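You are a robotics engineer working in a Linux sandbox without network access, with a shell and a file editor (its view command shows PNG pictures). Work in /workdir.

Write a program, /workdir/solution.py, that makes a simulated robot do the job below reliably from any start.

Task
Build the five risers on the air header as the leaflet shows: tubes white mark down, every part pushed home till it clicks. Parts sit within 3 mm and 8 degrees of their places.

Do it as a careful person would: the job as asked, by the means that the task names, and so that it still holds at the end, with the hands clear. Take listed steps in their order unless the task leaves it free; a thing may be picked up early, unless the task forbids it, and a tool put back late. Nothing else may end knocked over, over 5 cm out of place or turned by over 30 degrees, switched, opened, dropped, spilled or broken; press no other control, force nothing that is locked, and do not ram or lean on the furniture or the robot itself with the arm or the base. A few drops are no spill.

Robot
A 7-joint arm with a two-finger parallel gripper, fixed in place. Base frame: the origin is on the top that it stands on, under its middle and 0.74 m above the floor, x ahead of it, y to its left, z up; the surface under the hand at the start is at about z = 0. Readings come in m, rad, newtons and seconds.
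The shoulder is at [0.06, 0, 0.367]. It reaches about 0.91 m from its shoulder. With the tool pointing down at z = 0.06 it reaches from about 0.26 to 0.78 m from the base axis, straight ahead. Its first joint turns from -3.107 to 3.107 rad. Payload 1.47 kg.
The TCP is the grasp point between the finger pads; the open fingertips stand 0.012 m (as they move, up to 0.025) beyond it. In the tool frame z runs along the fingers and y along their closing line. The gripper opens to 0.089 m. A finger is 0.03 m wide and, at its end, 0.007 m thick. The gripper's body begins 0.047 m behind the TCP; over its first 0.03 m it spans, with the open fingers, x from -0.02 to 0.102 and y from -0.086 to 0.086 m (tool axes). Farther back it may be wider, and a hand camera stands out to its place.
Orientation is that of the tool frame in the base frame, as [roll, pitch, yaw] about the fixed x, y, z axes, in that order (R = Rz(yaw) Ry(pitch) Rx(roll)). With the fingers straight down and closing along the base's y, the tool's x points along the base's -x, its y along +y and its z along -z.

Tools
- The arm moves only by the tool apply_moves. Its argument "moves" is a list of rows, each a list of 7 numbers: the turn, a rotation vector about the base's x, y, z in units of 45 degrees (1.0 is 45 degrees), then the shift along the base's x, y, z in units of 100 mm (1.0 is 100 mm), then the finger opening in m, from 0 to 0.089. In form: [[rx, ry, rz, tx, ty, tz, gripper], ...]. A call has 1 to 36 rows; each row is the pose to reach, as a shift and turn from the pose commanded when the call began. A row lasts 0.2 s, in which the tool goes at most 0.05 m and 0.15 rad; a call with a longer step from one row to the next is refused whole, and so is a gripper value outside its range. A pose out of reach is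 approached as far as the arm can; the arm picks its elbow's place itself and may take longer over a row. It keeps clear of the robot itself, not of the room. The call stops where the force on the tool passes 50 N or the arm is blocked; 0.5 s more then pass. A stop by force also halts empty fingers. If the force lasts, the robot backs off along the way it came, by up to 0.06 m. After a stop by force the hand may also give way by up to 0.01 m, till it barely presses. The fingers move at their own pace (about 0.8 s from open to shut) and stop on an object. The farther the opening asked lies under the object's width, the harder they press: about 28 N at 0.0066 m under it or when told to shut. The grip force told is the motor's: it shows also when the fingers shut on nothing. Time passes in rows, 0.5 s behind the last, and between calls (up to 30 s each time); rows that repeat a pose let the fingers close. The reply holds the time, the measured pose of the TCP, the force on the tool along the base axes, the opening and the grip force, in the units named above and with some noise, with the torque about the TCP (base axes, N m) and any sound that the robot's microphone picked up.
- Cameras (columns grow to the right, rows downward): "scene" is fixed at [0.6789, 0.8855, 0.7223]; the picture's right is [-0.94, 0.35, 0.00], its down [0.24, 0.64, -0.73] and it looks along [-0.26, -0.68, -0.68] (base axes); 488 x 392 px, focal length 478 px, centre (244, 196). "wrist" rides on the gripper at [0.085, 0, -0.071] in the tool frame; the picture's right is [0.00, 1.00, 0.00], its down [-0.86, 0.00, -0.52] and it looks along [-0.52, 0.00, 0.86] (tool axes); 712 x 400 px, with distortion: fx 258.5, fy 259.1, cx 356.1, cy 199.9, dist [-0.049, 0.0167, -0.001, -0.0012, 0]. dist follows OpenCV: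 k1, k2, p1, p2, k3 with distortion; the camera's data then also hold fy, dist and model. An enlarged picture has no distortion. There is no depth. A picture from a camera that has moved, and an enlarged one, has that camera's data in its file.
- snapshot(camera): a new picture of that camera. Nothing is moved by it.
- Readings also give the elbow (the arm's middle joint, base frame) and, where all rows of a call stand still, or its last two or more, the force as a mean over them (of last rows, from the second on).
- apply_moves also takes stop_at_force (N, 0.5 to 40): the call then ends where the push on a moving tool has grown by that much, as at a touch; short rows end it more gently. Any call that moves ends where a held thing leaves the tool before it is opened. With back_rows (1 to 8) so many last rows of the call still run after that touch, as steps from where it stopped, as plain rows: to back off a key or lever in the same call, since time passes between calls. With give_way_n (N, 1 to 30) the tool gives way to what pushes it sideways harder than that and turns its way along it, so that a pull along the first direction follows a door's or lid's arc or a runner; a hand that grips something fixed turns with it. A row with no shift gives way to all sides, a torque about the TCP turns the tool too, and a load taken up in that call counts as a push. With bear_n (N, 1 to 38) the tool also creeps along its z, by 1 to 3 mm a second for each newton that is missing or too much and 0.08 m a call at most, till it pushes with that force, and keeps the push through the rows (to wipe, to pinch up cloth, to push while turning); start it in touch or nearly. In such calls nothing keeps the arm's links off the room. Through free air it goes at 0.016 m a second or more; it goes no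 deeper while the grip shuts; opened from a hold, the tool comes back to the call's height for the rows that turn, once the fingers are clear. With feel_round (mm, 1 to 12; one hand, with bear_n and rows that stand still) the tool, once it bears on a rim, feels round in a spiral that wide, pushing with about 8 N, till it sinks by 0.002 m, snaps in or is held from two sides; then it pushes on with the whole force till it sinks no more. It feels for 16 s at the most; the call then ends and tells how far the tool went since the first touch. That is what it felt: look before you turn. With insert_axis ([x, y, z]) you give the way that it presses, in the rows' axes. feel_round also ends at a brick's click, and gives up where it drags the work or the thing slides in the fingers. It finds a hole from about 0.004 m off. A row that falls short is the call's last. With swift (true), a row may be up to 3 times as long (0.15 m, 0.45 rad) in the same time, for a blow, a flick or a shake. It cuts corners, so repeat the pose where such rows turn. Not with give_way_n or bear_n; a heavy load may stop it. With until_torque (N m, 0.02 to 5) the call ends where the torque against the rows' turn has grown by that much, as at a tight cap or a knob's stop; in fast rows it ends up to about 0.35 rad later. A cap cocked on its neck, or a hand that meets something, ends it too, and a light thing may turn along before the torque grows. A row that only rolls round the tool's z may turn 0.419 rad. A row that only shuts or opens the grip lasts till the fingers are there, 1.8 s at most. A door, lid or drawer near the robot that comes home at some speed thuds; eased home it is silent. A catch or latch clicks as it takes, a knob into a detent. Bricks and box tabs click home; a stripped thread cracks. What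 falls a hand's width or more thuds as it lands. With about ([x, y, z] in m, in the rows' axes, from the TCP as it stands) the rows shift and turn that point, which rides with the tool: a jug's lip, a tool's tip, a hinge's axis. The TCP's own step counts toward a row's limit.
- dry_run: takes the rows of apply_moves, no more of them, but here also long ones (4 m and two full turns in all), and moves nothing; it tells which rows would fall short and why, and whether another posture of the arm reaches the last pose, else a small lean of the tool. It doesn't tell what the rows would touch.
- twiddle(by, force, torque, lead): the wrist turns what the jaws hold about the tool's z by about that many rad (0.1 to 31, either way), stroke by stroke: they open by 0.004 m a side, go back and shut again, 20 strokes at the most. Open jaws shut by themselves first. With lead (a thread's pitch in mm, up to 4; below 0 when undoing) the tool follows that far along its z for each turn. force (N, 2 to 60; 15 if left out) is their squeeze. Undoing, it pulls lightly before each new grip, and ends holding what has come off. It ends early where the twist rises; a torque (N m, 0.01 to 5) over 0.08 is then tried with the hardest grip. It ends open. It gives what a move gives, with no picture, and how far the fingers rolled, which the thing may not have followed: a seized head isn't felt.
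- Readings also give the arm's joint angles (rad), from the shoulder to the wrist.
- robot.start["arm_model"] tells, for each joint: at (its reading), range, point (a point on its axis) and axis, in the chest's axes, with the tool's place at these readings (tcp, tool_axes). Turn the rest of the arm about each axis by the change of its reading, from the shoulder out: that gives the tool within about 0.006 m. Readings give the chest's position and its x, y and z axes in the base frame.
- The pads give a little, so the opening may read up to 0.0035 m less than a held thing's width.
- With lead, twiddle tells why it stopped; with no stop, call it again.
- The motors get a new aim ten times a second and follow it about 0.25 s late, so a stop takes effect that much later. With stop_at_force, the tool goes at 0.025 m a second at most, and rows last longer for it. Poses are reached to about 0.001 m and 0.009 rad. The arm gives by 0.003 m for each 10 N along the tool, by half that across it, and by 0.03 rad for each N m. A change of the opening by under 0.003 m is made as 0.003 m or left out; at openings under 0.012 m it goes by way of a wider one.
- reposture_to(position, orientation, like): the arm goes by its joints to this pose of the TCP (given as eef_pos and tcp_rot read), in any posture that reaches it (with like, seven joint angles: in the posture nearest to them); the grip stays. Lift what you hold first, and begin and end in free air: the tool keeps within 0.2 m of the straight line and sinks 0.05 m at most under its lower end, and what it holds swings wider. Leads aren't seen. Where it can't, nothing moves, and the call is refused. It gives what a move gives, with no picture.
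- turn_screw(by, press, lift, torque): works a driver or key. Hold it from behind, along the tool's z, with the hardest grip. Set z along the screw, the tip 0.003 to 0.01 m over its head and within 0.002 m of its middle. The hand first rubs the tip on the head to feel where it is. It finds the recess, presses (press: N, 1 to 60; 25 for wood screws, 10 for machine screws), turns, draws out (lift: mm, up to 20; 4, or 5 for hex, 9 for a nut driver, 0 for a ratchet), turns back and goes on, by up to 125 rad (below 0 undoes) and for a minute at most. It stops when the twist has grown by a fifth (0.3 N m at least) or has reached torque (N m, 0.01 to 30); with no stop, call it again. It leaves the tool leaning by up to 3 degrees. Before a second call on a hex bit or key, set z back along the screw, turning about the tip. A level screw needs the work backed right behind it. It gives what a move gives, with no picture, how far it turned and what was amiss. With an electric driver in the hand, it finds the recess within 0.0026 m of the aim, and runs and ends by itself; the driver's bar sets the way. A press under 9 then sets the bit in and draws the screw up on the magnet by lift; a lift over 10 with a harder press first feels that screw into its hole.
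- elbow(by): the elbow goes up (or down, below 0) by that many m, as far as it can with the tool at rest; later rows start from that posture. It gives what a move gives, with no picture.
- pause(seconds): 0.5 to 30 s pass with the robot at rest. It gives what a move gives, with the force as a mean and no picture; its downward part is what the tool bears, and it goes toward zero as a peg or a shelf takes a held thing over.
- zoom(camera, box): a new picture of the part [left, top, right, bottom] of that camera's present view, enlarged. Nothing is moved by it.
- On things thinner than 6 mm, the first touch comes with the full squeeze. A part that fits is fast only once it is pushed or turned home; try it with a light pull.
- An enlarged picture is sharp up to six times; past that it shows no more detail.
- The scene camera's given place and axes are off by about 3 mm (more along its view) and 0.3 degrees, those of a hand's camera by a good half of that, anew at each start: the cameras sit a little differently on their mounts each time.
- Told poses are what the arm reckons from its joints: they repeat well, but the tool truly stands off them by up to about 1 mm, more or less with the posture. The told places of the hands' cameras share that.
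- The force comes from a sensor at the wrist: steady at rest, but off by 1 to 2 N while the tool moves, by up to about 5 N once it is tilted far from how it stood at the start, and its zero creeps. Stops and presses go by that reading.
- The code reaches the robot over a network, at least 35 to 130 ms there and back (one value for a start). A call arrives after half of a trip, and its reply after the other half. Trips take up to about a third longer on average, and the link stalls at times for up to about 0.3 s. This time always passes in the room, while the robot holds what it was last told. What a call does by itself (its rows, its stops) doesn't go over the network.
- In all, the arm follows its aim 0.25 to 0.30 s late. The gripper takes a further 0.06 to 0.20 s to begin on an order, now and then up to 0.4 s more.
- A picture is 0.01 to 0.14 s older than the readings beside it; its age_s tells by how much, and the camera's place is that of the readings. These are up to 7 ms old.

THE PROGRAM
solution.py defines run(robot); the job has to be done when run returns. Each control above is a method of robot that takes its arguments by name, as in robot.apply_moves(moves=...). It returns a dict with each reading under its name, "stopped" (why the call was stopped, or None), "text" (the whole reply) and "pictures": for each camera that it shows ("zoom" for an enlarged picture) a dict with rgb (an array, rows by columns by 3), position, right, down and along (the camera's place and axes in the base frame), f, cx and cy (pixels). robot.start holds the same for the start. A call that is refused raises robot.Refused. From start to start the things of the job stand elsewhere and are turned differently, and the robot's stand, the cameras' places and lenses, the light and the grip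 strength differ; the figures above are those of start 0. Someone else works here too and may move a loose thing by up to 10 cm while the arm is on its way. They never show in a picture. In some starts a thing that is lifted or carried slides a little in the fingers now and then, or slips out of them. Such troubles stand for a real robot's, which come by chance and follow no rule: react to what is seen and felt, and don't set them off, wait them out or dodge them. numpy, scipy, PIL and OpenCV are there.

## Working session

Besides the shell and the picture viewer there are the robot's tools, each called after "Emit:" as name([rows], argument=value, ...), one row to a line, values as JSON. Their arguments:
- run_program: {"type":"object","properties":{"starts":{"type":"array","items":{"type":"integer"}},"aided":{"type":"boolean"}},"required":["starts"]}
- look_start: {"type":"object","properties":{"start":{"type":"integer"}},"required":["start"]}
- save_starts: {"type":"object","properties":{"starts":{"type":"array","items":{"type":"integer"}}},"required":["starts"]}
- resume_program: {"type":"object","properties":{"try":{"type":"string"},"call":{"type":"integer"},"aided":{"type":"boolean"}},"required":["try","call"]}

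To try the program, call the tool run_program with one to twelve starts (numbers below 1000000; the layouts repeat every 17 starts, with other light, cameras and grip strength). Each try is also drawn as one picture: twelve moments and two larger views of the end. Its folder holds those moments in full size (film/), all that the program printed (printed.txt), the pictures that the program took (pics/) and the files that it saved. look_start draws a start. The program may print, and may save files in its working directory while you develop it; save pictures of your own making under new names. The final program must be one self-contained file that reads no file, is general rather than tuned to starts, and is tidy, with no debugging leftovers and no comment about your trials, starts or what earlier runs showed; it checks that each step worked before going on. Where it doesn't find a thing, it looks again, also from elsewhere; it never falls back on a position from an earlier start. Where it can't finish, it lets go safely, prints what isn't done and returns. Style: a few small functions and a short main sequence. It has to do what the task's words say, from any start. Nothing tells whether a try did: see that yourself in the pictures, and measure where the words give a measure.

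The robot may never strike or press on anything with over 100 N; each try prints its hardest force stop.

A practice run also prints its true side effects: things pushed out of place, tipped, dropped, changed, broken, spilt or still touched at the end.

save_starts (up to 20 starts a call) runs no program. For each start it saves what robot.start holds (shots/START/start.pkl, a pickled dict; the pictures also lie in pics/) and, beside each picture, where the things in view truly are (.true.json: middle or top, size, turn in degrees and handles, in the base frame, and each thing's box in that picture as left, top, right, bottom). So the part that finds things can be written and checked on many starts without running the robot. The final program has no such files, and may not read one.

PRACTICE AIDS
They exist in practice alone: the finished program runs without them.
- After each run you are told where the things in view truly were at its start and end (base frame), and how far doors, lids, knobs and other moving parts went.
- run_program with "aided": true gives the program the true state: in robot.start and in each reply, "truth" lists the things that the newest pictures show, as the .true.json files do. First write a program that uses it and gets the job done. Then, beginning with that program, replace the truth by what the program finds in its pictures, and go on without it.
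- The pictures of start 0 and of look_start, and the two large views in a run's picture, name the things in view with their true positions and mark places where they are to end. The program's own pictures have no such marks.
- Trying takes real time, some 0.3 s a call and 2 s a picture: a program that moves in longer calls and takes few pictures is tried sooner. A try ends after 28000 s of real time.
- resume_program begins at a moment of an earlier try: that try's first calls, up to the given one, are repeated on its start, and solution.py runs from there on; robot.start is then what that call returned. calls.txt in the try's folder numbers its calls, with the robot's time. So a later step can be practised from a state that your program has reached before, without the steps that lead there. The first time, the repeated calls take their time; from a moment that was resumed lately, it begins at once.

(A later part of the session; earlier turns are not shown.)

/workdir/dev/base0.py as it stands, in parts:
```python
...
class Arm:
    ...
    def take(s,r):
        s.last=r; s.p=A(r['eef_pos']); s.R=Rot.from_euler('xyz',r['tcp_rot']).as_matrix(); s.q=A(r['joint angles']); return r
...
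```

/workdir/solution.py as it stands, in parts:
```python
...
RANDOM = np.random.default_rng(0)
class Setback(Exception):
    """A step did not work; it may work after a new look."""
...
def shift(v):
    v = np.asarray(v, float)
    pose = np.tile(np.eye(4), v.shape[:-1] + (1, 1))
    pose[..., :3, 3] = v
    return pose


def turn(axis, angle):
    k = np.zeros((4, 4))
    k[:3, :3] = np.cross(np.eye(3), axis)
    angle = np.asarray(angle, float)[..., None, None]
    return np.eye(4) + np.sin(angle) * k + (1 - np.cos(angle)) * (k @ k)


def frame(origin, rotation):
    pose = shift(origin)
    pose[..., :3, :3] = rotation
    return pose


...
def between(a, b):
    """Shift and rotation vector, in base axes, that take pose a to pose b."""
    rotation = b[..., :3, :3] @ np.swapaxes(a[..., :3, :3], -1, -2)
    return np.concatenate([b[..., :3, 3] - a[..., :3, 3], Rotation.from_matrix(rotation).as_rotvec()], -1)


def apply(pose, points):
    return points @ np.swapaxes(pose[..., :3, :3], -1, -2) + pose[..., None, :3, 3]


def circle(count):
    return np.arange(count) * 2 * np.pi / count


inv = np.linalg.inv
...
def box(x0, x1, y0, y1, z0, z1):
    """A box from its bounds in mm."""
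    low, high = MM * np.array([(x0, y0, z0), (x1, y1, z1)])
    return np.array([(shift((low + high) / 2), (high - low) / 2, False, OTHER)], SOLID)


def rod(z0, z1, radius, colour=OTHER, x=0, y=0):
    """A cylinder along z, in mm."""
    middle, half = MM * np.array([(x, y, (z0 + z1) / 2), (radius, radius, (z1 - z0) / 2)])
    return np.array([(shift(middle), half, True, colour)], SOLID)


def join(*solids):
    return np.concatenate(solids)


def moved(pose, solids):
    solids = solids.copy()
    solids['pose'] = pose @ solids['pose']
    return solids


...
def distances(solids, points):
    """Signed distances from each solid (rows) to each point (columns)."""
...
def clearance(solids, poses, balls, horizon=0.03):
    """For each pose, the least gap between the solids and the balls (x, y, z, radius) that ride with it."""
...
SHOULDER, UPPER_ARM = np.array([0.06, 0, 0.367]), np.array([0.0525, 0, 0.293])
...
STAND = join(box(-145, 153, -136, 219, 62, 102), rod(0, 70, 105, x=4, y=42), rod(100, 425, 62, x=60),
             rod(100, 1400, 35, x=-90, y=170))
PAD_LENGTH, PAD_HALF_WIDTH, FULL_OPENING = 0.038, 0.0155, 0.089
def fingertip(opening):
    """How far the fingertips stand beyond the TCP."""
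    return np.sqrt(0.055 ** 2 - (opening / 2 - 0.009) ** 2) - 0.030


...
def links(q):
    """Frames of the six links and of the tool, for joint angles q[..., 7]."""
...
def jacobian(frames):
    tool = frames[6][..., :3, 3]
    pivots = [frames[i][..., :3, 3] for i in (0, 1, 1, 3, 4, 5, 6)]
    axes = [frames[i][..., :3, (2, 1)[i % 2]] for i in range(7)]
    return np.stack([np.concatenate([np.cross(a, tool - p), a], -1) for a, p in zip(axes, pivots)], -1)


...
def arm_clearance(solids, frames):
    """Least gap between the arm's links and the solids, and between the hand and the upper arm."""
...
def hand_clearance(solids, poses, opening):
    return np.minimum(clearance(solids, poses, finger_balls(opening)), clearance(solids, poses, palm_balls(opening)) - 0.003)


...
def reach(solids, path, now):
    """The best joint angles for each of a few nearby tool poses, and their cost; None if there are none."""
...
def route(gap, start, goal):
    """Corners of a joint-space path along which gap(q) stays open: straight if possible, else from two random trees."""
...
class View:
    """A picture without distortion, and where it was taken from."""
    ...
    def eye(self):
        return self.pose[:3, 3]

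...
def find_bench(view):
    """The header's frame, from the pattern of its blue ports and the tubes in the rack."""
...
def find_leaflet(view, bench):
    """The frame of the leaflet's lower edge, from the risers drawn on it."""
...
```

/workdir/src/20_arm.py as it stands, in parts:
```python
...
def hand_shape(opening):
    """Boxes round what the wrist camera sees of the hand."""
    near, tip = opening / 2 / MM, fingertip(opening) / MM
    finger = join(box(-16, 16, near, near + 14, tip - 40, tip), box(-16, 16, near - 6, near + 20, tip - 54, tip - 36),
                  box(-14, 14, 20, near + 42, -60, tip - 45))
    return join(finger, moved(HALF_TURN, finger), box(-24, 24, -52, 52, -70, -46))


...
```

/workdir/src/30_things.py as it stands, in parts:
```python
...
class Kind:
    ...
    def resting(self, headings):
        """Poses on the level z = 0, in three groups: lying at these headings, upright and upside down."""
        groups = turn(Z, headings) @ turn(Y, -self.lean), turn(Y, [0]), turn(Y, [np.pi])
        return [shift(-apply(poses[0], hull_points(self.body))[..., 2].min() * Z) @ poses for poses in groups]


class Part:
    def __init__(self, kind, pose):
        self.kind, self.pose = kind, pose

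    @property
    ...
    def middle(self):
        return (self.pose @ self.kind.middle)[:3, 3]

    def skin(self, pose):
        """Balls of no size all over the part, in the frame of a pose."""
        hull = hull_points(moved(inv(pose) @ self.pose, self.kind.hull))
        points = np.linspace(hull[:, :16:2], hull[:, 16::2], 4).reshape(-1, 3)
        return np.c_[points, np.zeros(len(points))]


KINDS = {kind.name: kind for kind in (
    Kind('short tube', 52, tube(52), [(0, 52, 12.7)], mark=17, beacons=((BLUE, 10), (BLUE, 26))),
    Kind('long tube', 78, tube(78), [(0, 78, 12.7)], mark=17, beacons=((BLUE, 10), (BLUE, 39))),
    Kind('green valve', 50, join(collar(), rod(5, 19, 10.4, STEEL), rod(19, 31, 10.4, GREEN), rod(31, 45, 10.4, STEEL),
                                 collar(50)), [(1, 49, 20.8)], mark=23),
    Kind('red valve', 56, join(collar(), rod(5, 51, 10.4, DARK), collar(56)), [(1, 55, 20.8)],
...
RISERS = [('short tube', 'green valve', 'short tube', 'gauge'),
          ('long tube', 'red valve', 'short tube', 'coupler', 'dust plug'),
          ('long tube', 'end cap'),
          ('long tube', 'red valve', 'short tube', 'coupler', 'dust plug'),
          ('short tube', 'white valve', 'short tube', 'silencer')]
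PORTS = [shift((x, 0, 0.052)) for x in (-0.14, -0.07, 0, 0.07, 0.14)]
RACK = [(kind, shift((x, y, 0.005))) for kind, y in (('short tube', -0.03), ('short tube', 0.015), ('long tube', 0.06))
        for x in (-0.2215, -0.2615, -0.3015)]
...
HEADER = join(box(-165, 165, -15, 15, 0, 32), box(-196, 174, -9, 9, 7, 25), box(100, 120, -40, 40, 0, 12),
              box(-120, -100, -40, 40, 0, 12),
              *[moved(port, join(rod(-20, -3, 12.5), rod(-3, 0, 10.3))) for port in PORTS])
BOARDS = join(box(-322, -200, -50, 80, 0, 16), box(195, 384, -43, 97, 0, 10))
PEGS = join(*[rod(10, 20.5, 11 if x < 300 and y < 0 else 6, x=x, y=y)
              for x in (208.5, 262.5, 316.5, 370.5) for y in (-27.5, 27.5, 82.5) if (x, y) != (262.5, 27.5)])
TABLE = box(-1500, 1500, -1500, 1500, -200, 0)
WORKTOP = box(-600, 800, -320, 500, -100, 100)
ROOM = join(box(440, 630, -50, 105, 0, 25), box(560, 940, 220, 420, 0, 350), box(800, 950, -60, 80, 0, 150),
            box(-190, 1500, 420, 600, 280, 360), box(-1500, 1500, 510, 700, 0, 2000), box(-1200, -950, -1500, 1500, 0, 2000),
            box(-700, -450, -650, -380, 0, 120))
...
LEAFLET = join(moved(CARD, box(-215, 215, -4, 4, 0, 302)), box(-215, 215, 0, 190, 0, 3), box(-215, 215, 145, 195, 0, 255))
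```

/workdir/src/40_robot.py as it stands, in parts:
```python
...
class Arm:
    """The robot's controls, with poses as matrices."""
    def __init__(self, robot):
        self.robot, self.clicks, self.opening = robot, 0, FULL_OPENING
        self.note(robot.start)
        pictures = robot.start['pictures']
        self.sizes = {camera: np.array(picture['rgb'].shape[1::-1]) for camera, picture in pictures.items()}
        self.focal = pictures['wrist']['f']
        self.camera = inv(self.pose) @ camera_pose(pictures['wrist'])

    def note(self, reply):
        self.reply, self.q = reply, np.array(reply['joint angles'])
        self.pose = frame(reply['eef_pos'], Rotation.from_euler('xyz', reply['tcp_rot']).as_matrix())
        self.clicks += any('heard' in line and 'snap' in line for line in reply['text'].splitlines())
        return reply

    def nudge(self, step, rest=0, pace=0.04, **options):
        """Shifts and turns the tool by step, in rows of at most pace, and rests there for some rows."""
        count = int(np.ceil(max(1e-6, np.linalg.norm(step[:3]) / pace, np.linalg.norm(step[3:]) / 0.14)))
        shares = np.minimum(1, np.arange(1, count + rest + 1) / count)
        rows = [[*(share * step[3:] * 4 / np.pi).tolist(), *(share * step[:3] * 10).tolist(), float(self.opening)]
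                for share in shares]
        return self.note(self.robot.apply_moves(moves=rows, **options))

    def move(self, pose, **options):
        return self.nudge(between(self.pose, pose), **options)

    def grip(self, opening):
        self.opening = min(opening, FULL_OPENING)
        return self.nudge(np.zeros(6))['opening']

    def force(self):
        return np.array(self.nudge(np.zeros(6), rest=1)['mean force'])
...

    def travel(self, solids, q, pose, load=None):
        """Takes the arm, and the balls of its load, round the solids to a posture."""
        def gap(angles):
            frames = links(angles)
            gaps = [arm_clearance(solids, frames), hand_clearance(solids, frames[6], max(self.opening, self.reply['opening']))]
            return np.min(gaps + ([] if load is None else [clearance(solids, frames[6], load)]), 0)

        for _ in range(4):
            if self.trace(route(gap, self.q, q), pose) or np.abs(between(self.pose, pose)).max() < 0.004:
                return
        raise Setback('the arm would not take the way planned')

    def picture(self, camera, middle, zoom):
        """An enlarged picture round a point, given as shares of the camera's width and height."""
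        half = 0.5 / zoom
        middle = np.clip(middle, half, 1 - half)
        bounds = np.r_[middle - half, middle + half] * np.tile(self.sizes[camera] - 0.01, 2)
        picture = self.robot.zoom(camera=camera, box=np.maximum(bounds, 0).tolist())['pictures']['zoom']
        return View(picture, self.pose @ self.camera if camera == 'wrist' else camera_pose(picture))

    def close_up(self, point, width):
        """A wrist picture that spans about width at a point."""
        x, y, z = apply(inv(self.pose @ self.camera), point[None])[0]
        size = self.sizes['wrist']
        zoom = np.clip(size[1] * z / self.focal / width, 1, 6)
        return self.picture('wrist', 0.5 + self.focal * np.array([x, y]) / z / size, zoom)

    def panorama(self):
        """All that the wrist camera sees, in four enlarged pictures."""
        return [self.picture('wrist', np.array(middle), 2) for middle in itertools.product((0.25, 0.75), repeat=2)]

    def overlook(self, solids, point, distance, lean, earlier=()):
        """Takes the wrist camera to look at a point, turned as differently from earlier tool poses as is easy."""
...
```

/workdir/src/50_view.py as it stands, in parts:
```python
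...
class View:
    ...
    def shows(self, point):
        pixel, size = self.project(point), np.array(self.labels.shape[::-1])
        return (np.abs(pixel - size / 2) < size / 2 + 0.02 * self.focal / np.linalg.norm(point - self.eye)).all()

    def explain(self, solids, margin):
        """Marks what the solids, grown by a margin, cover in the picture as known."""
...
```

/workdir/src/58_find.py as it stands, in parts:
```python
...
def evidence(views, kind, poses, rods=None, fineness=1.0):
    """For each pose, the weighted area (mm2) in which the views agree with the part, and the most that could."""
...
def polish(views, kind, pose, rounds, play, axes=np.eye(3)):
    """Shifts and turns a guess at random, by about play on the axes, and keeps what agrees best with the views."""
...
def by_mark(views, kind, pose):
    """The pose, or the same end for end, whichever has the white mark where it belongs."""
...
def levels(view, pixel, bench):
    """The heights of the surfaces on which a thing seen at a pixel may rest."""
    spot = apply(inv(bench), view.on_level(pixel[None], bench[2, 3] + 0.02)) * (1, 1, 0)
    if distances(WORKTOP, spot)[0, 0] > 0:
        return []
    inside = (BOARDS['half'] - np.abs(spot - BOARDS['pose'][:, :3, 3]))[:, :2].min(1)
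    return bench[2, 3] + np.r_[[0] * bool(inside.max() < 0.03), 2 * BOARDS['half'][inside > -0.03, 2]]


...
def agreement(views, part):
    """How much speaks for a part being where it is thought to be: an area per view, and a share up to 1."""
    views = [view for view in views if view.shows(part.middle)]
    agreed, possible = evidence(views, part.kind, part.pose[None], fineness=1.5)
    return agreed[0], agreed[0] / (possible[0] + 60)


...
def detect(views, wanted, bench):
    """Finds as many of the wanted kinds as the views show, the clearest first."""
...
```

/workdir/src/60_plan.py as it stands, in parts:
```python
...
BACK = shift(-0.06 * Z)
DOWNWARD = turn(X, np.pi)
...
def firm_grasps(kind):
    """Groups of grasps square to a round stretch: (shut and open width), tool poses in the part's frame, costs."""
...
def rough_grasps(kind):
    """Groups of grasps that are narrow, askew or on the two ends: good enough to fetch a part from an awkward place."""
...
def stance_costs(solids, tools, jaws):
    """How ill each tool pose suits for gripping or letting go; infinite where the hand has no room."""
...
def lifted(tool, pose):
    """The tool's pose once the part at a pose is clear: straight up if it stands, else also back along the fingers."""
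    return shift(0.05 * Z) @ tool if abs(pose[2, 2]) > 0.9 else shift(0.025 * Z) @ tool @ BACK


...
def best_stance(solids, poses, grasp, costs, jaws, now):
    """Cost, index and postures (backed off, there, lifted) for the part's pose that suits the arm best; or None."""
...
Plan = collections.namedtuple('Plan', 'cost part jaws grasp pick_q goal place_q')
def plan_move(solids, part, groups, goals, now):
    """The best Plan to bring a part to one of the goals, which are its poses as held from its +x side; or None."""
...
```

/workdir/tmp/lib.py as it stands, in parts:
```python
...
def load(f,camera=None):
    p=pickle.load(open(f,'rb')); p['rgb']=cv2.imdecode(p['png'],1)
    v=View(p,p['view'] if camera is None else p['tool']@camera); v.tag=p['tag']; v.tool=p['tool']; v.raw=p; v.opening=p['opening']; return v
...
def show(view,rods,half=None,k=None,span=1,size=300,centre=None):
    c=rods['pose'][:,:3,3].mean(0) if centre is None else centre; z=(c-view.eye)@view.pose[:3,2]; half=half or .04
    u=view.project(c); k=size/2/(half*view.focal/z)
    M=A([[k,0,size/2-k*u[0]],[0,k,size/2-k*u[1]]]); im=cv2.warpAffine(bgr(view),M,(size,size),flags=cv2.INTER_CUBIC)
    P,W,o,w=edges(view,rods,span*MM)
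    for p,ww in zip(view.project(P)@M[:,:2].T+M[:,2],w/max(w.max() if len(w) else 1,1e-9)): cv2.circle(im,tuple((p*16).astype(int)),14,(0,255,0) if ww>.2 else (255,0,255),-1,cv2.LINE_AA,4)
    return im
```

```bash
cd /workdir && python - <<'E'
def sub(f,a,b):
    s=open(f).read(); assert s.count(a)==1,(f,a,s.count(a)); open(f,'w').write(s.replace(a,b))
f='src/40_robot.py'
sub(f,"""        self.robot, self.clicks, self.opening = robot, 0, FULL_OPENING
""","""        self.robot, self.clicks, self.opening, self.load = robot, 0, FULL_OPENING, None
""")
sub(f,"""        self.reply, self.q = reply, np.array(reply['joint angles'])
        self.pose = frame(reply['eef_pos'], Rotation.from_euler('xyz', reply['tcp_rot']).as_matrix())
        self.clicks += any('heard' in line and 'snap' in line for line in reply['text'].splitlines())
        return reply
""","""        \"\"\"Takes in a reply; the part in the hand, if any, moves along.\"\"\"
        pose = frame(reply['eef_pos'], Rotation.from_euler('xyz', reply['tcp_rot']).as_matrix())
        if self.load:
            self.load.pose = pose @ inv(self.pose) @ self.load.pose
        self.reply, self.q, self.pose = reply, np.array(reply['joint angles']), pose
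        self.clicks += any('heard' in line and 'snap' in line for line in reply['text'].splitlines())
        if self.load and (reply['opening'] < 0.005 or 'left the tool' in (reply['stopped'] or '')):
            self.load = None
            raise Setback('the part slipped out of the fingers')
        return reply
""")
sub(f,'''    def travel(self, solids, q, pose, load=None):
        """Takes the arm, and the balls of its load, round the solids to a posture."""
        def gap(angles):
            frames = links(angles)
            gaps = [arm_clearance(solids, frames), hand_clearance(solids, frames[6], max(self.opening, self.reply['opening']))]
            return np.min(gaps + ([] if load is None else [clearance(solids, frames[6], load)]), 0)

        for _ in range(4):
            if self.trace(route(gap, self.q, q), pose) or np.abs(between(self.pose, pose)).max() < 0.004:
                return
''','''    def travel(self, solids, q, pose):
        """Takes the arm and its load round the solids to a posture, and lets it come to rest."""
        def gap(angles):
            frames = links(angles)
            gaps = [arm_clearance(solids, frames), hand_clearance(solids, frames[6], self.reply['opening'])]
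            return np.min(gaps + ([clearance(solids, frames[6], self.load.skin(self.pose))] if self.load else []), 0)

        for _ in range(4):
            if self.trace(route(gap, self.q, q), pose) or np.abs(between(self.pose, pose)).max() < 0.004:
                return self.nudge(np.zeros(6))
''')
sub(f,"""[1:])
        self.nudge(np.zeros(6))
""","""[1:])
""")
sub(f,"""        middle = np.clip(middle, half, 1 - half)
""","""        middle = np.clip(middle, half, 1 - half)
""")
sub('src/58_find.py',"""    if distances(WORKTOP, spot)[0, 0] > 0:
""","""    if distances(WORKTOP, spot)[0, 0] > 0 or distances(ROOM, spot + 0.01 * Z).min() < 0:
""")
sub('src/30_things.py',"""        self.kind, self.pose = kind, pose
""","""        self.kind, self.pose, self.seated = kind, pose, False
""")
s=open('src/60_plan.py').read().rstrip()+'''


def plan_twist(solids, part, angle, now):
    """A Plan to take a seated part from above, with its handle in view, and turn it about its axis; or None."""
    width, plans = 2 * part.kind.radius, []
    for grasp in turn(Z, circle(12)) @ shift((part.kind.length - 0.011 + fingertip(width)) * Z) @ DOWNWARD:
        path = part.pose @ turn(Z, np.linspace(0, angle, 9)) @ grasp
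        way = reach(solids, [path[0] @ BACK, *path, path[-1] @ BACK], now)
        if way and hand_clearance(solids, path, width + 0.010).min() > 0.003:
            plans.append(Plan(way[1] + grasp[1, 0], part, (width, width + 0.010), grasp, way[0][0], None, None))
    return min(plans, key=lambda plan: plan.cost, default=None)


'''
open('src/60_plan.py','w').write(s)
E
cat > src/65_shop.py <<'E'
# ---------------------------------------------------------------- what is known of the workplace

class Shop:
    """Where the bench and the leaflet are, which parts are loose, and which are fast on each riser."""

    def __init__(self, bench, leaflet):
        self.bench, self.leaflet, self.surveyed = bench, moved(inv(bench) @ leaflet, LEAFLET), False
        self.loose, self.fast, self.astray = [], [[] for _ in RISERS], None

    def solids(self, without=None):
        unknown = [] if self.surveyed else [box(-330, 480, -250, 280, 0, 60), box(-322, -200, -50, 80, 0, 85)]
        fixed = join(HEADER, BOARDS, PEGS, TABLE, ROOM, self.leaflet, *unknown)
        parts = [moved(part.pose, part.kind.hull) for part in sum(self.fast, self.loose) if part is not without]
        return join(STAND, moved(self.bench, fixed), *parts)

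    def scenery(self):
        """The fixed things that may hide a loose part, or look like one."""
        fixed = moved(self.bench, join(HEADER, ROOM[1:3], self.leaflet[:1]))
        return join(STAND, fixed, *[part.rods for part in sum(self.fast, [])])

    def to_come(self, riser):
        return [KINDS[name] for name in RISERS[riser][len(self.fast[riser]):]]

    def seat(self, riser):
        """The pose that the riser's next part has when it is home."""
        below = sum(part.kind.length - part.kind.sink for part in self.fast[riser])
        return self.bench @ PORTS[riser] @ shift((below - self.to_come(riser)[0].sink) * Z)

    def missing(self):
        """The kinds that are still needed and whose place is not known."""
        kinds = [kind for riser in range(len(RISERS)) for kind in self.to_come(riser)]
        for part in self.loose:
            kinds.remove(part.kind)
        return kinds

    def forget(self, part):
        """The part's place is no longer certain; the next search begins where it was last."""
        self.loose, self.astray = [other for other in self.loose if other is not part], part

    def lay_bys(self, part, height):
        """Poses for a part lying at a height over two free and handy spots of the table."""
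        spots = apply(self.bench, np.mgrid[-0.2:0.44:0.02, -0.17:0.2:0.02, 0:1].reshape(3, -1).T)
        solids = self.solids(part)
        solids = join(solids[solids['pose'][:, 2, 3] > -0.05], moved(self.bench, box(-165, 165, -40, 40, 0, 100)))
        room = np.minimum(distances(solids, spots + 0.01 * Z).min(0), distances(solids, spots + 0.2 * Z).min(0) - 0.08)
        merit = np.minimum(room, 0.08) - 0.3 * np.abs(np.linalg.norm((spots - SHOULDER)[:, :2], axis=1) - 0.5)
        lying = shift(height * Z) @ part.kind.resting(circle(12))[0]
        lying[:, :2, 3] -= (lying @ part.kind.middle)[:, :2, 3]
        best = np.argsort(-merit - 0.01 * RANDOM.random(len(spots)))[:2]
        return (shift(spots[best, None]) @ lying).reshape(-1, 4, 4)


# ---------------------------------------------------------------- looking

WHOLE = np.array([0.5, 0.5]), 1
VANTAGES = [(0, -0.05), (0, 0.12), (0.33, 0.14), (0.33, -0.12), (0.16, 0),
            (-0.25, -0.1), (-0.3, 0.15), (0.15, -0.2), (0.25, 0.3), (0.5, -0.1), (0.5, 0.2), (-0.5, 0)]


def find_workplace(arm):
    """The bench and the leaflet, roughly; the arm goes elsewhere, high over the table, until they show."""
    for heading in (-0.9, 0, 0.9, None):
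        for camera in ('scene', 'wrist'):
            view = arm.picture(camera, *WHOLE)
            bench, bench_score = find_bench(view)
            leaflet, leaflet_score = find_leaflet(view, bench)
            if bench_score > 0.65 and leaflet_score > 0.55:
                return Shop(bench, leaflet)
        if heading is not None:
            spot = apply(turn(Z, heading), np.array([(0.45, 0, 0.3)]))[0]
            arm.overlook(join(STAND, box(-1500, 1500, -1500, 1500, -200, 280)), spot, 0.25, 0)
    raise Setback('the header and the leaflet are not to be seen')


def measure_bench(arm, shop):
    """Measures the header, and the camera's place on the hand, from close views of the ports."""
    arm.overlook(shop.solids(), shop.bench[:3, 3], 0.33, 0)
    bench, score = find_bench(arm.picture('wrist', *WHOLE))
    if score > 0.6 and np.abs(between(shop.bench, bench)).max() < 0.06:
        shop.bench = bench
    ports, shots = [(shop.bench @ port)[:3, 3] for port in PORTS], []
    for _ in range(4):
        arm.overlook(shop.solids(), ports[2], 0.22, 0.4, [tool for tool, _ in shots])
        shots += [(arm.pose, arm.close_up(port, 0.07)) for port in ports]
    bench, camera, weight = calibrate(shots, shop.bench, arm.camera)
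    if weight < 100:
        raise Setback('the ports could not be measured')
    shop.bench, arm.camera = bench, camera
    shop.loose = [Part(KINDS[name], bench @ slot) for name, slot in RACK]


def look_over(arm, shop, spot):
    """Views of the table round a spot with all that is known blanked out; parts that are gone are forgotten."""
    try:
        arm.overlook(shop.solids(), spot, 0.33, 0)
    except Setback:
        return []
    views = arm.panorama()
    for view in views:
        view.explain(join(shop.scenery(), moved(arm.pose, hand_shape(arm.reply['opening']))), 0.002)
    shop.loose = [part for part in shop.loose if agreement(views, part)[1] > -0.1]
    for view, part in itertools.product(views, shop.loose):
        view.explain(part.rods, 0.002)
    return views


def search(arm, shop):
    """Looks from one place after another until every part that is needed has been found."""
    spots, views, astray = apply(shop.bench, np.c_[VANTAGES, np.zeros(len(VANTAGES))]), [], shop.astray
    if astray:
        last = astray.middle * (1, 1, 0)
        spots = [last, *sorted(spots, key=lambda spot: np.linalg.norm(spot - last))]
    arm.grip(FULL_OPENING)
    for count, spot in enumerate(spots):
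        views += look_over(arm, shop, spot)
        if shop.surveyed or count >= 4:
            found = detect(views, shop.missing(), shop.bench)
            for part in found:
                if astray and part.kind.handle is not None and np.linalg.norm(part.middle - astray.middle) < 0.03:
                    part.pose = part.pose if part.pose[:3, 2] @ astray.pose[:3, 2] > 0 else part.pose @ part.kind.end_for_end
            shop.loose, shop.surveyed, shop.astray = shop.loose + found, True, None
            if not shop.missing():
                return


def inspect(arm, shop, part, play, axes=np.eye(3)):
    """Corrects a part's pose, by about play on the axes, from a close look."""
    kind, view = part.kind, arm.close_up(part.middle, part.kind.length + 0.04)
    others = join(shop.scenery(), *[other.rods for other in shop.loose if other is not part])
    sight = np.linspace(view.eye, apply(part.pose, np.outer((0, 0.5, 1), kind.length * Z)), 30)[:-4].reshape(-1, 3)
    in_front = others[distances(others, sight).min(1) < 0.004]
    view.explain(join(in_front, moved(arm.pose, hand_shape(arm.reply['opening']))), 0)
    starts = part.pose, polish([view], kind, part.pose, 5, 2.5 * np.array(play), axes)
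    fitted = [Part(kind, by_mark([view], kind, fit([view], kind, pose, play, axes))) for pose in starts]
    shares = np.array([agreement([view], option)[1] for option in fitted]) - (0, 0.04)
    if shares.max() < 0.25:
        shop.forget(part)
        raise Setback(f'the {kind.name} is not where it was thought to be')
    part.pose = fitted[shares.argmax()].pose


E
cat > src/70_job.py <<'E'
# ---------------------------------------------------------------- handling a part

RESTING_PLAY = (0.002, 0.002, 0.0003, 0.01, 0.01, 0.08)
HELD_PLAY = (0.0015, 0.0003, 0.0015, 0.01, 0.04, 0.01)
SEATED_PLAY = (0.0007, 0.0007, 0.0007, 0.005, 0.005, 0.2)
JOINT_STIFFNESS = np.array([610, 610, 900, 900, 900, 550, 550])
NEARLY_HOME = shift(0.003 * Z)


def heading_error(pose, goal):
    """The turn about its axis that gives a part the goal's heading."""
    return np.arctan2(pose[:3, 1] @ goal[:3, 0], pose[:3, 0] @ goal[:3, 0])


def feel_to(arm, pose, force, pace=0.005):
    """Moves to a pose unless something is in the way; returns how far short the tool stays."""
    arm.move(pose, stop_at_force=force, pace=pace)
    return np.linalg.norm(between(arm.pose, pose)[:3])


def let_go(arm, opening):
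    arm.load = None
    arm.grip(opening)
    feel_to(arm, arm.pose @ BACK, 10)


def stand_off(arm, shop, plan, play):
    """Brings the open hand before a part and looks at it."""
    arm.grip(plan.jaws[1])
    arm.travel(shop.solids(), plan.pick_q, plan.part.pose @ plan.grasp @ BACK)
    inspect(arm, shop, plan.part, play)


def take_hold(arm, shop, plan):
    """Goes in from the stand-off and grips the part."""
    part, (shut, wide), tool = plan.part, plan.jaws, plan.part.pose @ plan.grasp
    correction = between(arm.pose, tool @ BACK)
    if (np.abs(correction) > np.repeat((0.012, 0.25), 3)).any() or hand_clearance(shop.solids(part), tool, wide) < 0:
        raise Setback(f'the {part.kind.name} has moved')
    if (np.abs(correction) > np.repeat((0.002, 0.03), 3)).any():
        feel_to(arm, tool @ BACK, 5)
    shop.forget(part)
    if feel_to(arm, tool, 5) > 0.0025 or not shut - 0.005 < arm.grip(0) < wide - 0.002:
        let_go(arm, wide)
        raise Setback(f'the {part.kind.name} could not be gripped')
    arm.load, part.pose, part.seated = part, arm.pose @ inv(plan.grasp), False


def pick(arm, shop, plan):
    stand_off(arm, shop, plan, RESTING_PLAY)
    take_hold(arm, shop, plan)
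    if feel_to(arm, lifted(arm.pose, plan.part.pose), 15) > 0.005:
        let_go(arm, plan.jaws[1])
        raise Setback(f'the {plan.part.kind.name} does not come free')


def carry(arm, shop, goal, q):
    """Takes the held part to just above a goal; returns the tool's pose for the goal."""
    tool = goal @ inv(arm.load.pose) @ arm.pose
    arm.travel(shop.solids(), q, lifted(tool, goal))
    return tool


def lay_down(arm, shop, goal, q, opening):
    feel_to(arm, carry(arm, shop, goal, q), 4, pace=0.003)
    let_go(arm, opening)


def insert(arm, shop, seat):
    """Checks how the part sits in the fingers and slides it nearly home."""
    part = arm.load
    for _ in range(3):
        inspect(arm, shop, part, HELD_PLAY, arm.pose[:3, :3])
        goal = NEARLY_HOME @ seat @ turn(Z, -heading_error(part.pose, seat))
        tool = goal @ inv(part.pose) @ arm.pose
        if goal[:3, 2] @ part.pose[:3, 2] < 0.8 or hand_clearance(shop.solids(), shift(0.003 * Z) @ tool, arm.reply['opening']) < 0:
            break
        feel_to(arm, shift((part.kind.sink + 0.002) * Z) @ tool, 5)
        if feel_to(arm, tool, 4, pace=0.002) > 0.003:
            arm.nudge(np.zeros(6), rest=1, bear_n=10, feel_round=4, insert_axis=[0, 0, -1])
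        left = between(arm.pose, tool)[:3]
        if np.linalg.norm(left[:2]) < 0.005 and left[2] > -0.003:
            part.pose = shift(-0.0015 * Z) @ goal
            return
        feel_to(arm, shift(0.03 * Z) @ arm.pose, 15)
        feel_to(arm, lifted(tool, goal), 10)
    raise Setback(f'the {part.kind.name} does not go in')


def put_on(arm, shop, plan, seat):
    """Picks a part and leaves it seated on its riser; it goes back where it was if that fails."""
    part = plan.part
    pick(arm, shop, plan)
    way_back = inv(lifted(arm.pose, part.pose)) @ arm.pose
    origin, q = arm.pose @ way_back @ inv(plan.grasp), arm.q
    try:
        carry(arm, shop, plan.goal, plan.place_q)
        insert(arm, shop, seat)
    except Setback:
        if arm.load:
            lay_down(arm, shop, origin, q, plan.jaws[1])
        raise
    shop.loose, shop.astray, part.seated = shop.loose + [part], None, True
    let_go(arm, plan.jaws[1])


def face_front(arm, shop, part, seat):
    """Turns a seated valve until its handle faces the front."""
    for _ in range(3):
        plan = plan_twist(shop.solids(part), part, heading_error(part.pose, seat), arm.q)
        if plan is None:
            break
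        stand_off(arm, shop, plan, SEATED_PLAY)
        angle = heading_error(part.pose, seat)
        if abs(angle) > 0.04:
            take_hold(arm, shop, plan)
            arm.nudge(np.r_[0, 0, 0, angle * Z], until_torque=0.6)
            shop.loose, shop.astray, part.seated = shop.loose + [part], None, True
            let_go(arm, plan.jaws[1])
            inspect(arm, shop, part, SEATED_PLAY)
        if abs(heading_error(part.pose, seat)) < 0.06:
            return
    raise Setback(f'the {part.kind.name} could not be turned to the front')


def bear_down(arm, clicks):
    """From above a part, touches it and presses straight down, harder and harder, until a click is heard."""
    idle, start = arm.force(), arm.pose
    if feel_to(arm, shift(-0.053 * Z) @ start, 3, pace=0.002) > 0.0005:
        touch, total = arm.pose, np.zeros(6)
        for push in (12, 21, 29, 36, 41, 44):
            if arm.clicks > clicks or arm.reply['stopped'] and push > 12:
                break
            j = jacobian(links(arm.q))
            force = np.array(arm.reply.get('mean force', arm.reply['contact_force'])) - idle
            step = (j / JOINT_STIFFNESS @ j.T)[:, :3] @ (force - push * Z) + 0.5 * between(arm.pose, touch) * (1, 1, 0, 1, 1, 1)
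            arm.nudge(step, rest=2, pace=0.003)
            total += step
        if not arm.reply['stopped']:
            arm.nudge(-total, pace=0.005)
    arm.move(start)


def press(arm, shop, part, seat, clicks):
    """Presses a seated part home with the shut fingertips."""
    solids, poses = shop.solids(part), seat @ turn(Z, circle(24))
    on_top = shift((part.kind.length + fingertip(0)) * Z) @ DOWNWARD
    costs = stance_costs(solids, poses @ on_top, (0, 0)) + 0.3 * np.linalg.norm(between(arm.pose, poses @ on_top)[:, 3:], axis=1)
    stance = best_stance(solids, poses, on_top, costs, (0, 0), arm.q)
    if stance is None:
        raise Setback(f'the {part.kind.name} cannot be reached from above')
    arm.grip(0)
    arm.travel(shop.solids(), stance[2][2], lifted(poses[stance[1]] @ on_top, seat))
    bear_down(arm, clicks)


# ---------------------------------------------------------------- the job

def move_aside(arm, shop, parts):
    """Lays the first of the parts that can be fetched on a free spot, where it is easy to take."""
    for part, height in itertools.product(parts, (0.0015, 0.009, 0.017)):
        grasps = firm_grasps(part.kind) + rough_grasps(part.kind)
        plan = plan_move(shop.solids(part), part, grasps, shop.lay_bys(part, height), arm.q)
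        if plan:
            pick(arm, shop, plan)
            return lay_down(arm, shop, plan.goal, plan.place_q, plan.jaws[1])
    raise Setback(f'the {parts[0].kind.name} cannot be reached')


def clear_header(arm, shop):
    """Moves a part that the finished risers would shut in; False if there is none."""
    risers = moved(shop.bench, join(*[moved(port, rod(0, 140, 22)) for port in PORTS]))
    for part in shop.loose:
        if part.pose[2, 2] < 0.9 and distances(risers, part.middle[None] + 0.06 * Z).min() < 0.07:
            if not plan_move(join(shop.solids(part), risers), part, firm_grasps(part.kind), shop.lay_bys(part, 0.0015), arm.q):
                move_aside(arm, shop, [part])
                return True
    return False


def fetch(arm, shop, kind, seat):
    """Seats a part of a kind and returns it; or only brings one within easy reach, and returns None."""
    def distance(point):
        return lambda part: np.linalg.norm(part.middle - point)

    parts = sorted((part for part in shop.loose if part.kind is kind), key=distance(seat[:3, 3]))
    if not parts:
        raise Setback(f'no {kind.name} is to be seen')
    if distance((seat @ kind.middle)[:3, 3])(parts[0]) < 0.025:
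        parts = parts[:1]
        if parts[0].seated:
            return parts[0]
    for part in parts:
        plan = plan_move(shop.solids(part), part, firm_grasps(kind), NEARLY_HOME @ seat @ turn(Z, circle(24)), arm.q)
        if plan:
            put_on(arm, shop, plan, seat)
            return part
    neighbours = [other for other in shop.loose if other not in parts and distance(parts[0].middle)(other) < 0.07]
    return move_aside(arm, shop, parts + neighbours)


def add_part(arm, shop, riser):
    """Makes the next part of a riser fast, or takes a step towards that."""
    kind, seat, clicks = shop.to_come(riser)[0], shop.seat(riser), arm.clicks
    part = fetch(arm, shop, kind, seat)
    if part is None:
        return
    if kind.handle is not None and arm.clicks == clicks:
        face_front(arm, shop, part, seat)
    if arm.clicks == clicks:
        press(arm, shop, part, seat, clicks)
    if arm.clicks == clicks:
        part.seated, part.pose = False, part.pose if kind.handle is None else part.pose @ kind.end_for_end
        raise Setback(f'the {kind.name} does not click')
    part.pose = seat
    shop.loose.remove(part)
    shop.fast[riser].append(part)


def attempt(step, arm, *arguments):
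    """Runs a step; after a setback, says so and returns None."""
    try:
        return step(arm, *arguments) or True
    except (Setback, arm.robot.Refused) as setback:
        print('setback:', setback)


def build(arm, shop):
    """Works upward, always on the riser whose next part ends lowest, so that the hand has room."""
    tries = collections.Counter()
    while True:
        waiting = [(riser, len(shop.fast[riser])) for riser in range(len(RISERS)) if shop.to_come(riser)]
        waiting = [place for place in waiting if tries[place] < 8]
        if not waiting:
            return
        place = min(waiting, key=lambda p: shop.seat(p[0])[2, 3] + shop.to_come(p[0])[0].length + 0.05 * max(0, tries[p] - 4))
        tries[place] += 1
        if shop.astray or all(part.kind is not shop.to_come(place[0])[0] for part in shop.loose):
            attempt(search, arm, shop)
        attempt(add_part, arm, shop, place[0])


def run(robot):
    arm = Arm(robot)
    shop = find_workplace(arm)
    measure_bench(arm, shop)
    search(arm, shop)
    for _ in range(5):
        try:
            if not clear_header(arm, shop):
                break
        except Setback as setback:
            print('setback:', setback)
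        if shop.astray:
            search(arm, shop)
    build(arm, shop)
    arm.move(shift(0.05 * Z) @ arm.pose)
    for riser in range(len(RISERS)):
        if shop.to_come(riser):
            print(f'not done on port {riser + 1}:', ', '.join(kind.name for kind in shop.to_come(riser)))
E
python - <<'E'
def sub(f,a,b):
    s=open(f).read(); assert s.count(a)==1,(f,a,s.count(a)); open(f,'w').write(s.replace(a,b))
f='/workdir/src/70_job.py'
sub(f,'''def pick(arm, shop, plan):
    stand_off(arm, shop, plan, RESTING_PLAY)
    take_hold(arm, shop, plan)
    if feel_to(arm, lifted(arm.pose, plan.part.pose), 15) > 0.005:
        let_go(arm, plan.jaws[1])
        raise Setback(f'the {plan.part.kind.name} does not come free')
''','''def pick(arm, shop, plan):
    """Grips a part and lifts it; returns the pose that it had."""
    stand_off(arm, shop, plan, RESTING_PLAY)
    take_hold(arm, shop, plan)
    origin = plan.part.pose
    if feel_to(arm, lifted(arm.pose, origin), 15) > 0.005:
        let_go(arm, plan.jaws[1])
        raise Setback(f'the {plan.part.kind.name} does not come free')
    return origin
''')
sub(f,'''    part = plan.part
    pick(arm, shop, plan)
    way_back = inv(lifted(arm.pose, part.pose)) @ arm.pose
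    origin, q = arm.pose @ way_back @ inv(plan.grasp), arm.q
''','''    part, origin, q = plan.part, pick(arm, shop, plan), arm.q
''')
sub(f,'''            part.pose = shift(-0.0015 * Z) @ goal
            return
''','''            arm.load, part.pose = None, shift(-0.0015 * Z) @ goal
            return
''')
sub('/workdir/src/58_find.py','''    views = [view for view in views if view.shows(part.middle)]
    agreed, possible = evidence(views''','''    views = [view for view in views if view.shows(part.middle)]
    agreed, possible = evidence(views''')
E
cat > dev/hook.py <<'E'


# ---- dev hooks
import signal, time, pickle, traceback
signal.alarm(7000)
np.set_printoptions(precision=3, suppress=True, linewidth=220)
T0 = time.time(); CALLS = [0]; ARM = [None]
def log(*a): print('%4.0f %3d' % (time.time() - T0, CALLS[0]), *a, file=open('log.txt', 'a'))
print_ = print
def mm(v): return str((np.asarray(v) * 1000).round(1))
def tw(v): return mm(v[:3]) + str(np.degrees(v[3:]).round(1))
_init = View.__init__
def init(self, picture, pose): _init(self, picture, pose); self.raw = picture
View.__init__ = init
_picture = Arm.picture
SHOTS = [0]; TAG = ['']; LASTV = [None]
def picture(self, camera, middle, zoom):
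    v = _picture(self, camera, middle, zoom); CALLS[0] += 1
    p = dict(v.raw); p['png'] = cv2.imencode('.png', p.pop('rgb'))[1]
    v.number = SHOTS[0]; LASTV[0] = v
    pickle.dump(dict(p, tool=self.pose, q=self.q, view=v.pose, tag=TAG[0], opening=self.reply['opening']), open('v%03d.pkl' % SHOTS[0], 'wb')); SHOTS[0] += 1
    return v
Arm.picture = picture
_trace = Arm.trace
def trace(self, corners, pose):
    ok = _trace(self, corners, pose)
    if not ok: log('  TRACE FAILED at', self.q, 'goal', corners[-1], len(corners), self.reply['stopped'])
    return ok
Arm.trace = trace
_note = Arm.note
KNOWN = ('time', 'eef_pos', 'tcp_rot', 'contact_force', 'torque', 'opening', 'grip_force', 'joint angles', 'elbow', 'chest position', 'chest axes', "joints allow a turn about the tool's z of", 'mean force', 'mean torque')
def note(self, reply):
    CALLS[0] += 1; ARM[0] = self
    extra = [l for l in reply['text'].split('\n') if l.split(':')[0] not in KNOWN and 'stops so' not in l and l.strip()]
    if extra or TAG[0] in ('bear_down', 'insert'):
        log('    %s t=%.0f' % (TAG[0], reply['time']), mm(reply['eef_pos']), 'F', reply.get('mean force', reply['contact_force']), 'T', reply['torque'], 'o', reply['opening'], str(extra)[:260] if extra else '')
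    return _note(self, reply)
Arm.note = note
def tagged(name, before=None, after=None):
    f = globals()[name]
    def g(*a, **k):
        old = TAG[0]; TAG[0] = name
        try:
            s = before(*a, **k) if before else None
            r = f(*a, **k)
            if after: after(s, r, *a, **k)
            return r
        except Setback as e:
            if name in ('add_part', 'clear_header', 'search', 'inspect', 'insert'): log('SETBACK in', name, e)
            raise
        except Exception as e:
            if name in ('add_part', 'clear_header', 'search', 'run'): log('EXC', traceback.format_exc())
            raise
        finally: TAG[0] = old
    globals()[name] = g
def desc(plan):
    g = plan.grasp; T = plan.part.pose @ g
    return '%s at %s b%.0f sk%.0f t%.0f r%.0f cost %.1f jaws %s' % (plan.part.kind.name, mm(plan.part.middle), np.degrees(np.arccos(np.clip(-g[2, 2], -1, 1))) * (1 if g[2, 0] <= 1e-6 else -1), np.degrees(np.arcsin(np.clip(g[2, 1], -1, 1))), np.degrees(np.arccos(np.clip(-T[2, 2], -1, 1))), np.degrees(np.arcsin(T[2, 1])), plan.cost, mm(plan.jaws))
def insp_after(old, r, arm, shop, part, play, axes=np.eye(3)):
    d = between(old @ part.kind.middle, part.pose @ part.kind.middle); v = LASTV[0]
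    log('  inspect v%03d' % v.number, part.kind.name, tw(np.r_[d[:3] @ axes, d[3:] @ axes]), 'share %.2f' % agreement([v], part)[1])
    pickle.dump(dict(name=part.kind.name, old=old, new=part.pose, play=play, axes=axes), open('i%03d.pkl' % v.number, 'wb'))
def insp_before(arm, shop, part, play, axes=np.eye(3)):
    pickle.dump(dict(name=part.kind.name, old=part.pose, new=None, play=play, axes=axes), open('i%03d.pkl' % SHOTS[0], 'wb')); return part.pose
def save(shop, arm): pickle.dump(dict(bench=shop.bench, leaflet=shop.leaflet, camera=arm.camera, q=arm.q, loose=[(p.kind.name, p.pose, p.seated) for p in shop.loose], fast=[[(p.kind.name, p.pose) for p in r] for r in shop.fast]), open('s%03d.pkl' % CALLS[0], 'wb'))
tagged('inspect', insp_before, insp_after)
tagged('add_part', lambda arm, shop, riser: (save(shop, arm), log('== P%d' % (riser + 1), shop.to_come(riser)[0].name)))
tagged('pick', lambda arm, shop, plan: log('  pick', desc(plan)))
tagged('take_hold', None, lambda s, r, arm, shop, plan: log('  held, opening', arm.reply['opening']))
tagged('move_aside', lambda arm, shop, parts: log('  move aside', [p.kind.name for p in parts]))
tagged('search', lambda arm, shop: log('search', [k.name for k in shop.missing()]), lambda s, r, arm, shop: log('  still missing', [k.name for k in shop.missing()]))
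tagged('measure_bench', None, lambda s, r, arm, shop: log('bench', mm(shop.bench[:3, 3])))
tagged('face_front', lambda arm, shop, part, seat: log('  twist %.0f' % np.degrees(heading_error(part.pose, seat))))
_cal = calibrate
def calibrate(*a):
    r = _cal(*a); log('cal weight %.0f' % r[2]); return r
for n in ('insert', 'bear_down', 'clear_header', 'lay_down', 'let_go', 'carry', 'press', 'run'): tagged(n)
E
cat > mk.sh <<'E'
#!/bin/sh
cd /workdir && cat src/*.py dev/hook.py "$@" > solution.py && python -m pyflakes solution.py 2>/dev/null; python -c "import ast;ast.parse(open('/workdir/solution.py').read())" && wc -l solution.py
E
chmod +x mk.sh; ./mk.sh
```

```text
1549 solution.py
```

Emit:
run_program(starts=[14])

```text
start 14: the program ran to its end; ended at 2304 s after 1698 calls; force stops 0; side effects: none; picture: runs/033_start14/film.png
truly, at the start (base frame, m): short blue tube middle [0.812, -0.161, 0.031], turned -180.0 degrees; green-banded check valve middle [0.125, -0.211, 0.02], turned 161.0 degrees; short blue tube middle [0.772, -0.161, 0.031], turned -180.0 degrees; push-in gauge middle [0.228, -0.402, 0.022], turned 133.0 degrees; long blue tube middle [0.812, -0.251, 0.044], turned -180.0 degrees; red-handled valve middle [0.3, -0.11, 0.012], turned 38.0 degrees; short blue tube middle [0.732, -0.161, 0.031], turned -180.0 degrees; push-in coupler middle [0.444, -0.117, 0.01], turned -85.0 degrees; yellow dust plug middle [0.35, -0.101, 0.01], turned -87.0 degrees; long blue tube middle [0.772, -0.251, 0.044], turned -180.0 degrees; black end cap middle [0.254, -0.25, 0.02], turned -59.0 degrees; long blue tube middle [0.732, -0.251, 0.044], turned -180.0 degrees; red-handled valve middle [0.093, -0.314, 0.01], turned 71.0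 degrees; short blue tube middle [0.812, -0.206, 0.031], turned -180.0 degrees; push-in coupler middle [0.436, -0.236, 0.012], turned 55.0 degrees; yellow dust plug middle [0.525, -0.106, 0.01], turned 137.0 degrees
truly, at the end (base frame, m): short blue tube middle [0.37, -0.19, 0.132], turned 33.0 degrees; green-banded check valve middle [0.65, -0.19, 0.097], turned 31.0 degrees; short blue tube middle [0.37, -0.19, 0.062], turned 2.0 degrees; push-in gauge middle [0.65, -0.19, 0.164], turned -73.0 degrees; long blue tube middle [0.58, -0.19, 0.075], turned -166.0 degrees; red-handled valve middle [0.58, -0.183, 0.126], turned -179.0 degrees; short blue tube middle [0.65, -0.19, 0.132], turned -132.0 degrees; push-in coupler middle [0.551, -0.021, 0.01], turned 31.0 degrees; yellow dust plug middle [0.35, -0.101, 0.01], turned -87.0 degrees; long blue tube middle [0.51, -0.19, 0.075], turned -170.0 degrees; black end cap middle [0.51, -0.19, 0.111], turned 135.0 degrees; long blue tube middle [0.44, -0.19, 0.075], turned -35.0 degrees; red-handled valve middle [0.44, -0.183, 0.126], turned -178.0 degrees; short blue tube middle [0.433, -0.272, 0.006], turned 21.0 degrees; push-in coupler middle [0.335, -0.378, 0.01], turned 120.0 degrees; yellow dust plug middle [0.525, -0.106, 0.01], turned 137.0 degrees
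setback: the long tube has moved
setback: the long tube has moved
setback: the long tube has moved
setback: the short tube is not where it was thought to be
setback: the long tube has moved
setback: the long tube has moved
setback: the long tube is not where it was thought to be
setback: no long tube is to be seen
setback: no long tube is to be seen
setback: no long tube is to be seen
setback: no long tube is to be seen
setback: the white valve is not where it was thought to be
setback: the white valve is not where it was thought to be
setback: the white valve is not where it was thought to be
setback: the white valve does not click
solution.py:1498: UserWarning: Gimbal lock detected. Setting third angle to zero since it is not possible to uniquely determine all angles.
  ok = _trace(self, corners, pose)
setback: the short tube does not go in
setback: the short tube is not where it was thought to be
setback: the short tube is not where it was thought to be
setback: the short tube is not where it was thought to be
setback: the short tube has moved
setback: the short tube does not go in
setback: the short tube has moved
setback: the short tube has moved
setback: the short tube does not click
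setback: the short tube is not where it was thought to be
setback: the short tube cannot be reached
setback: the short tube cannot be reached
setback: the short tube cannot be reached
setback: the short tube cannot be reached
setback: the short tube cannot be reached
not done on port 2: short tube, coupler, dust plug
not done on port 4: short tube, coupler, dust plug
```

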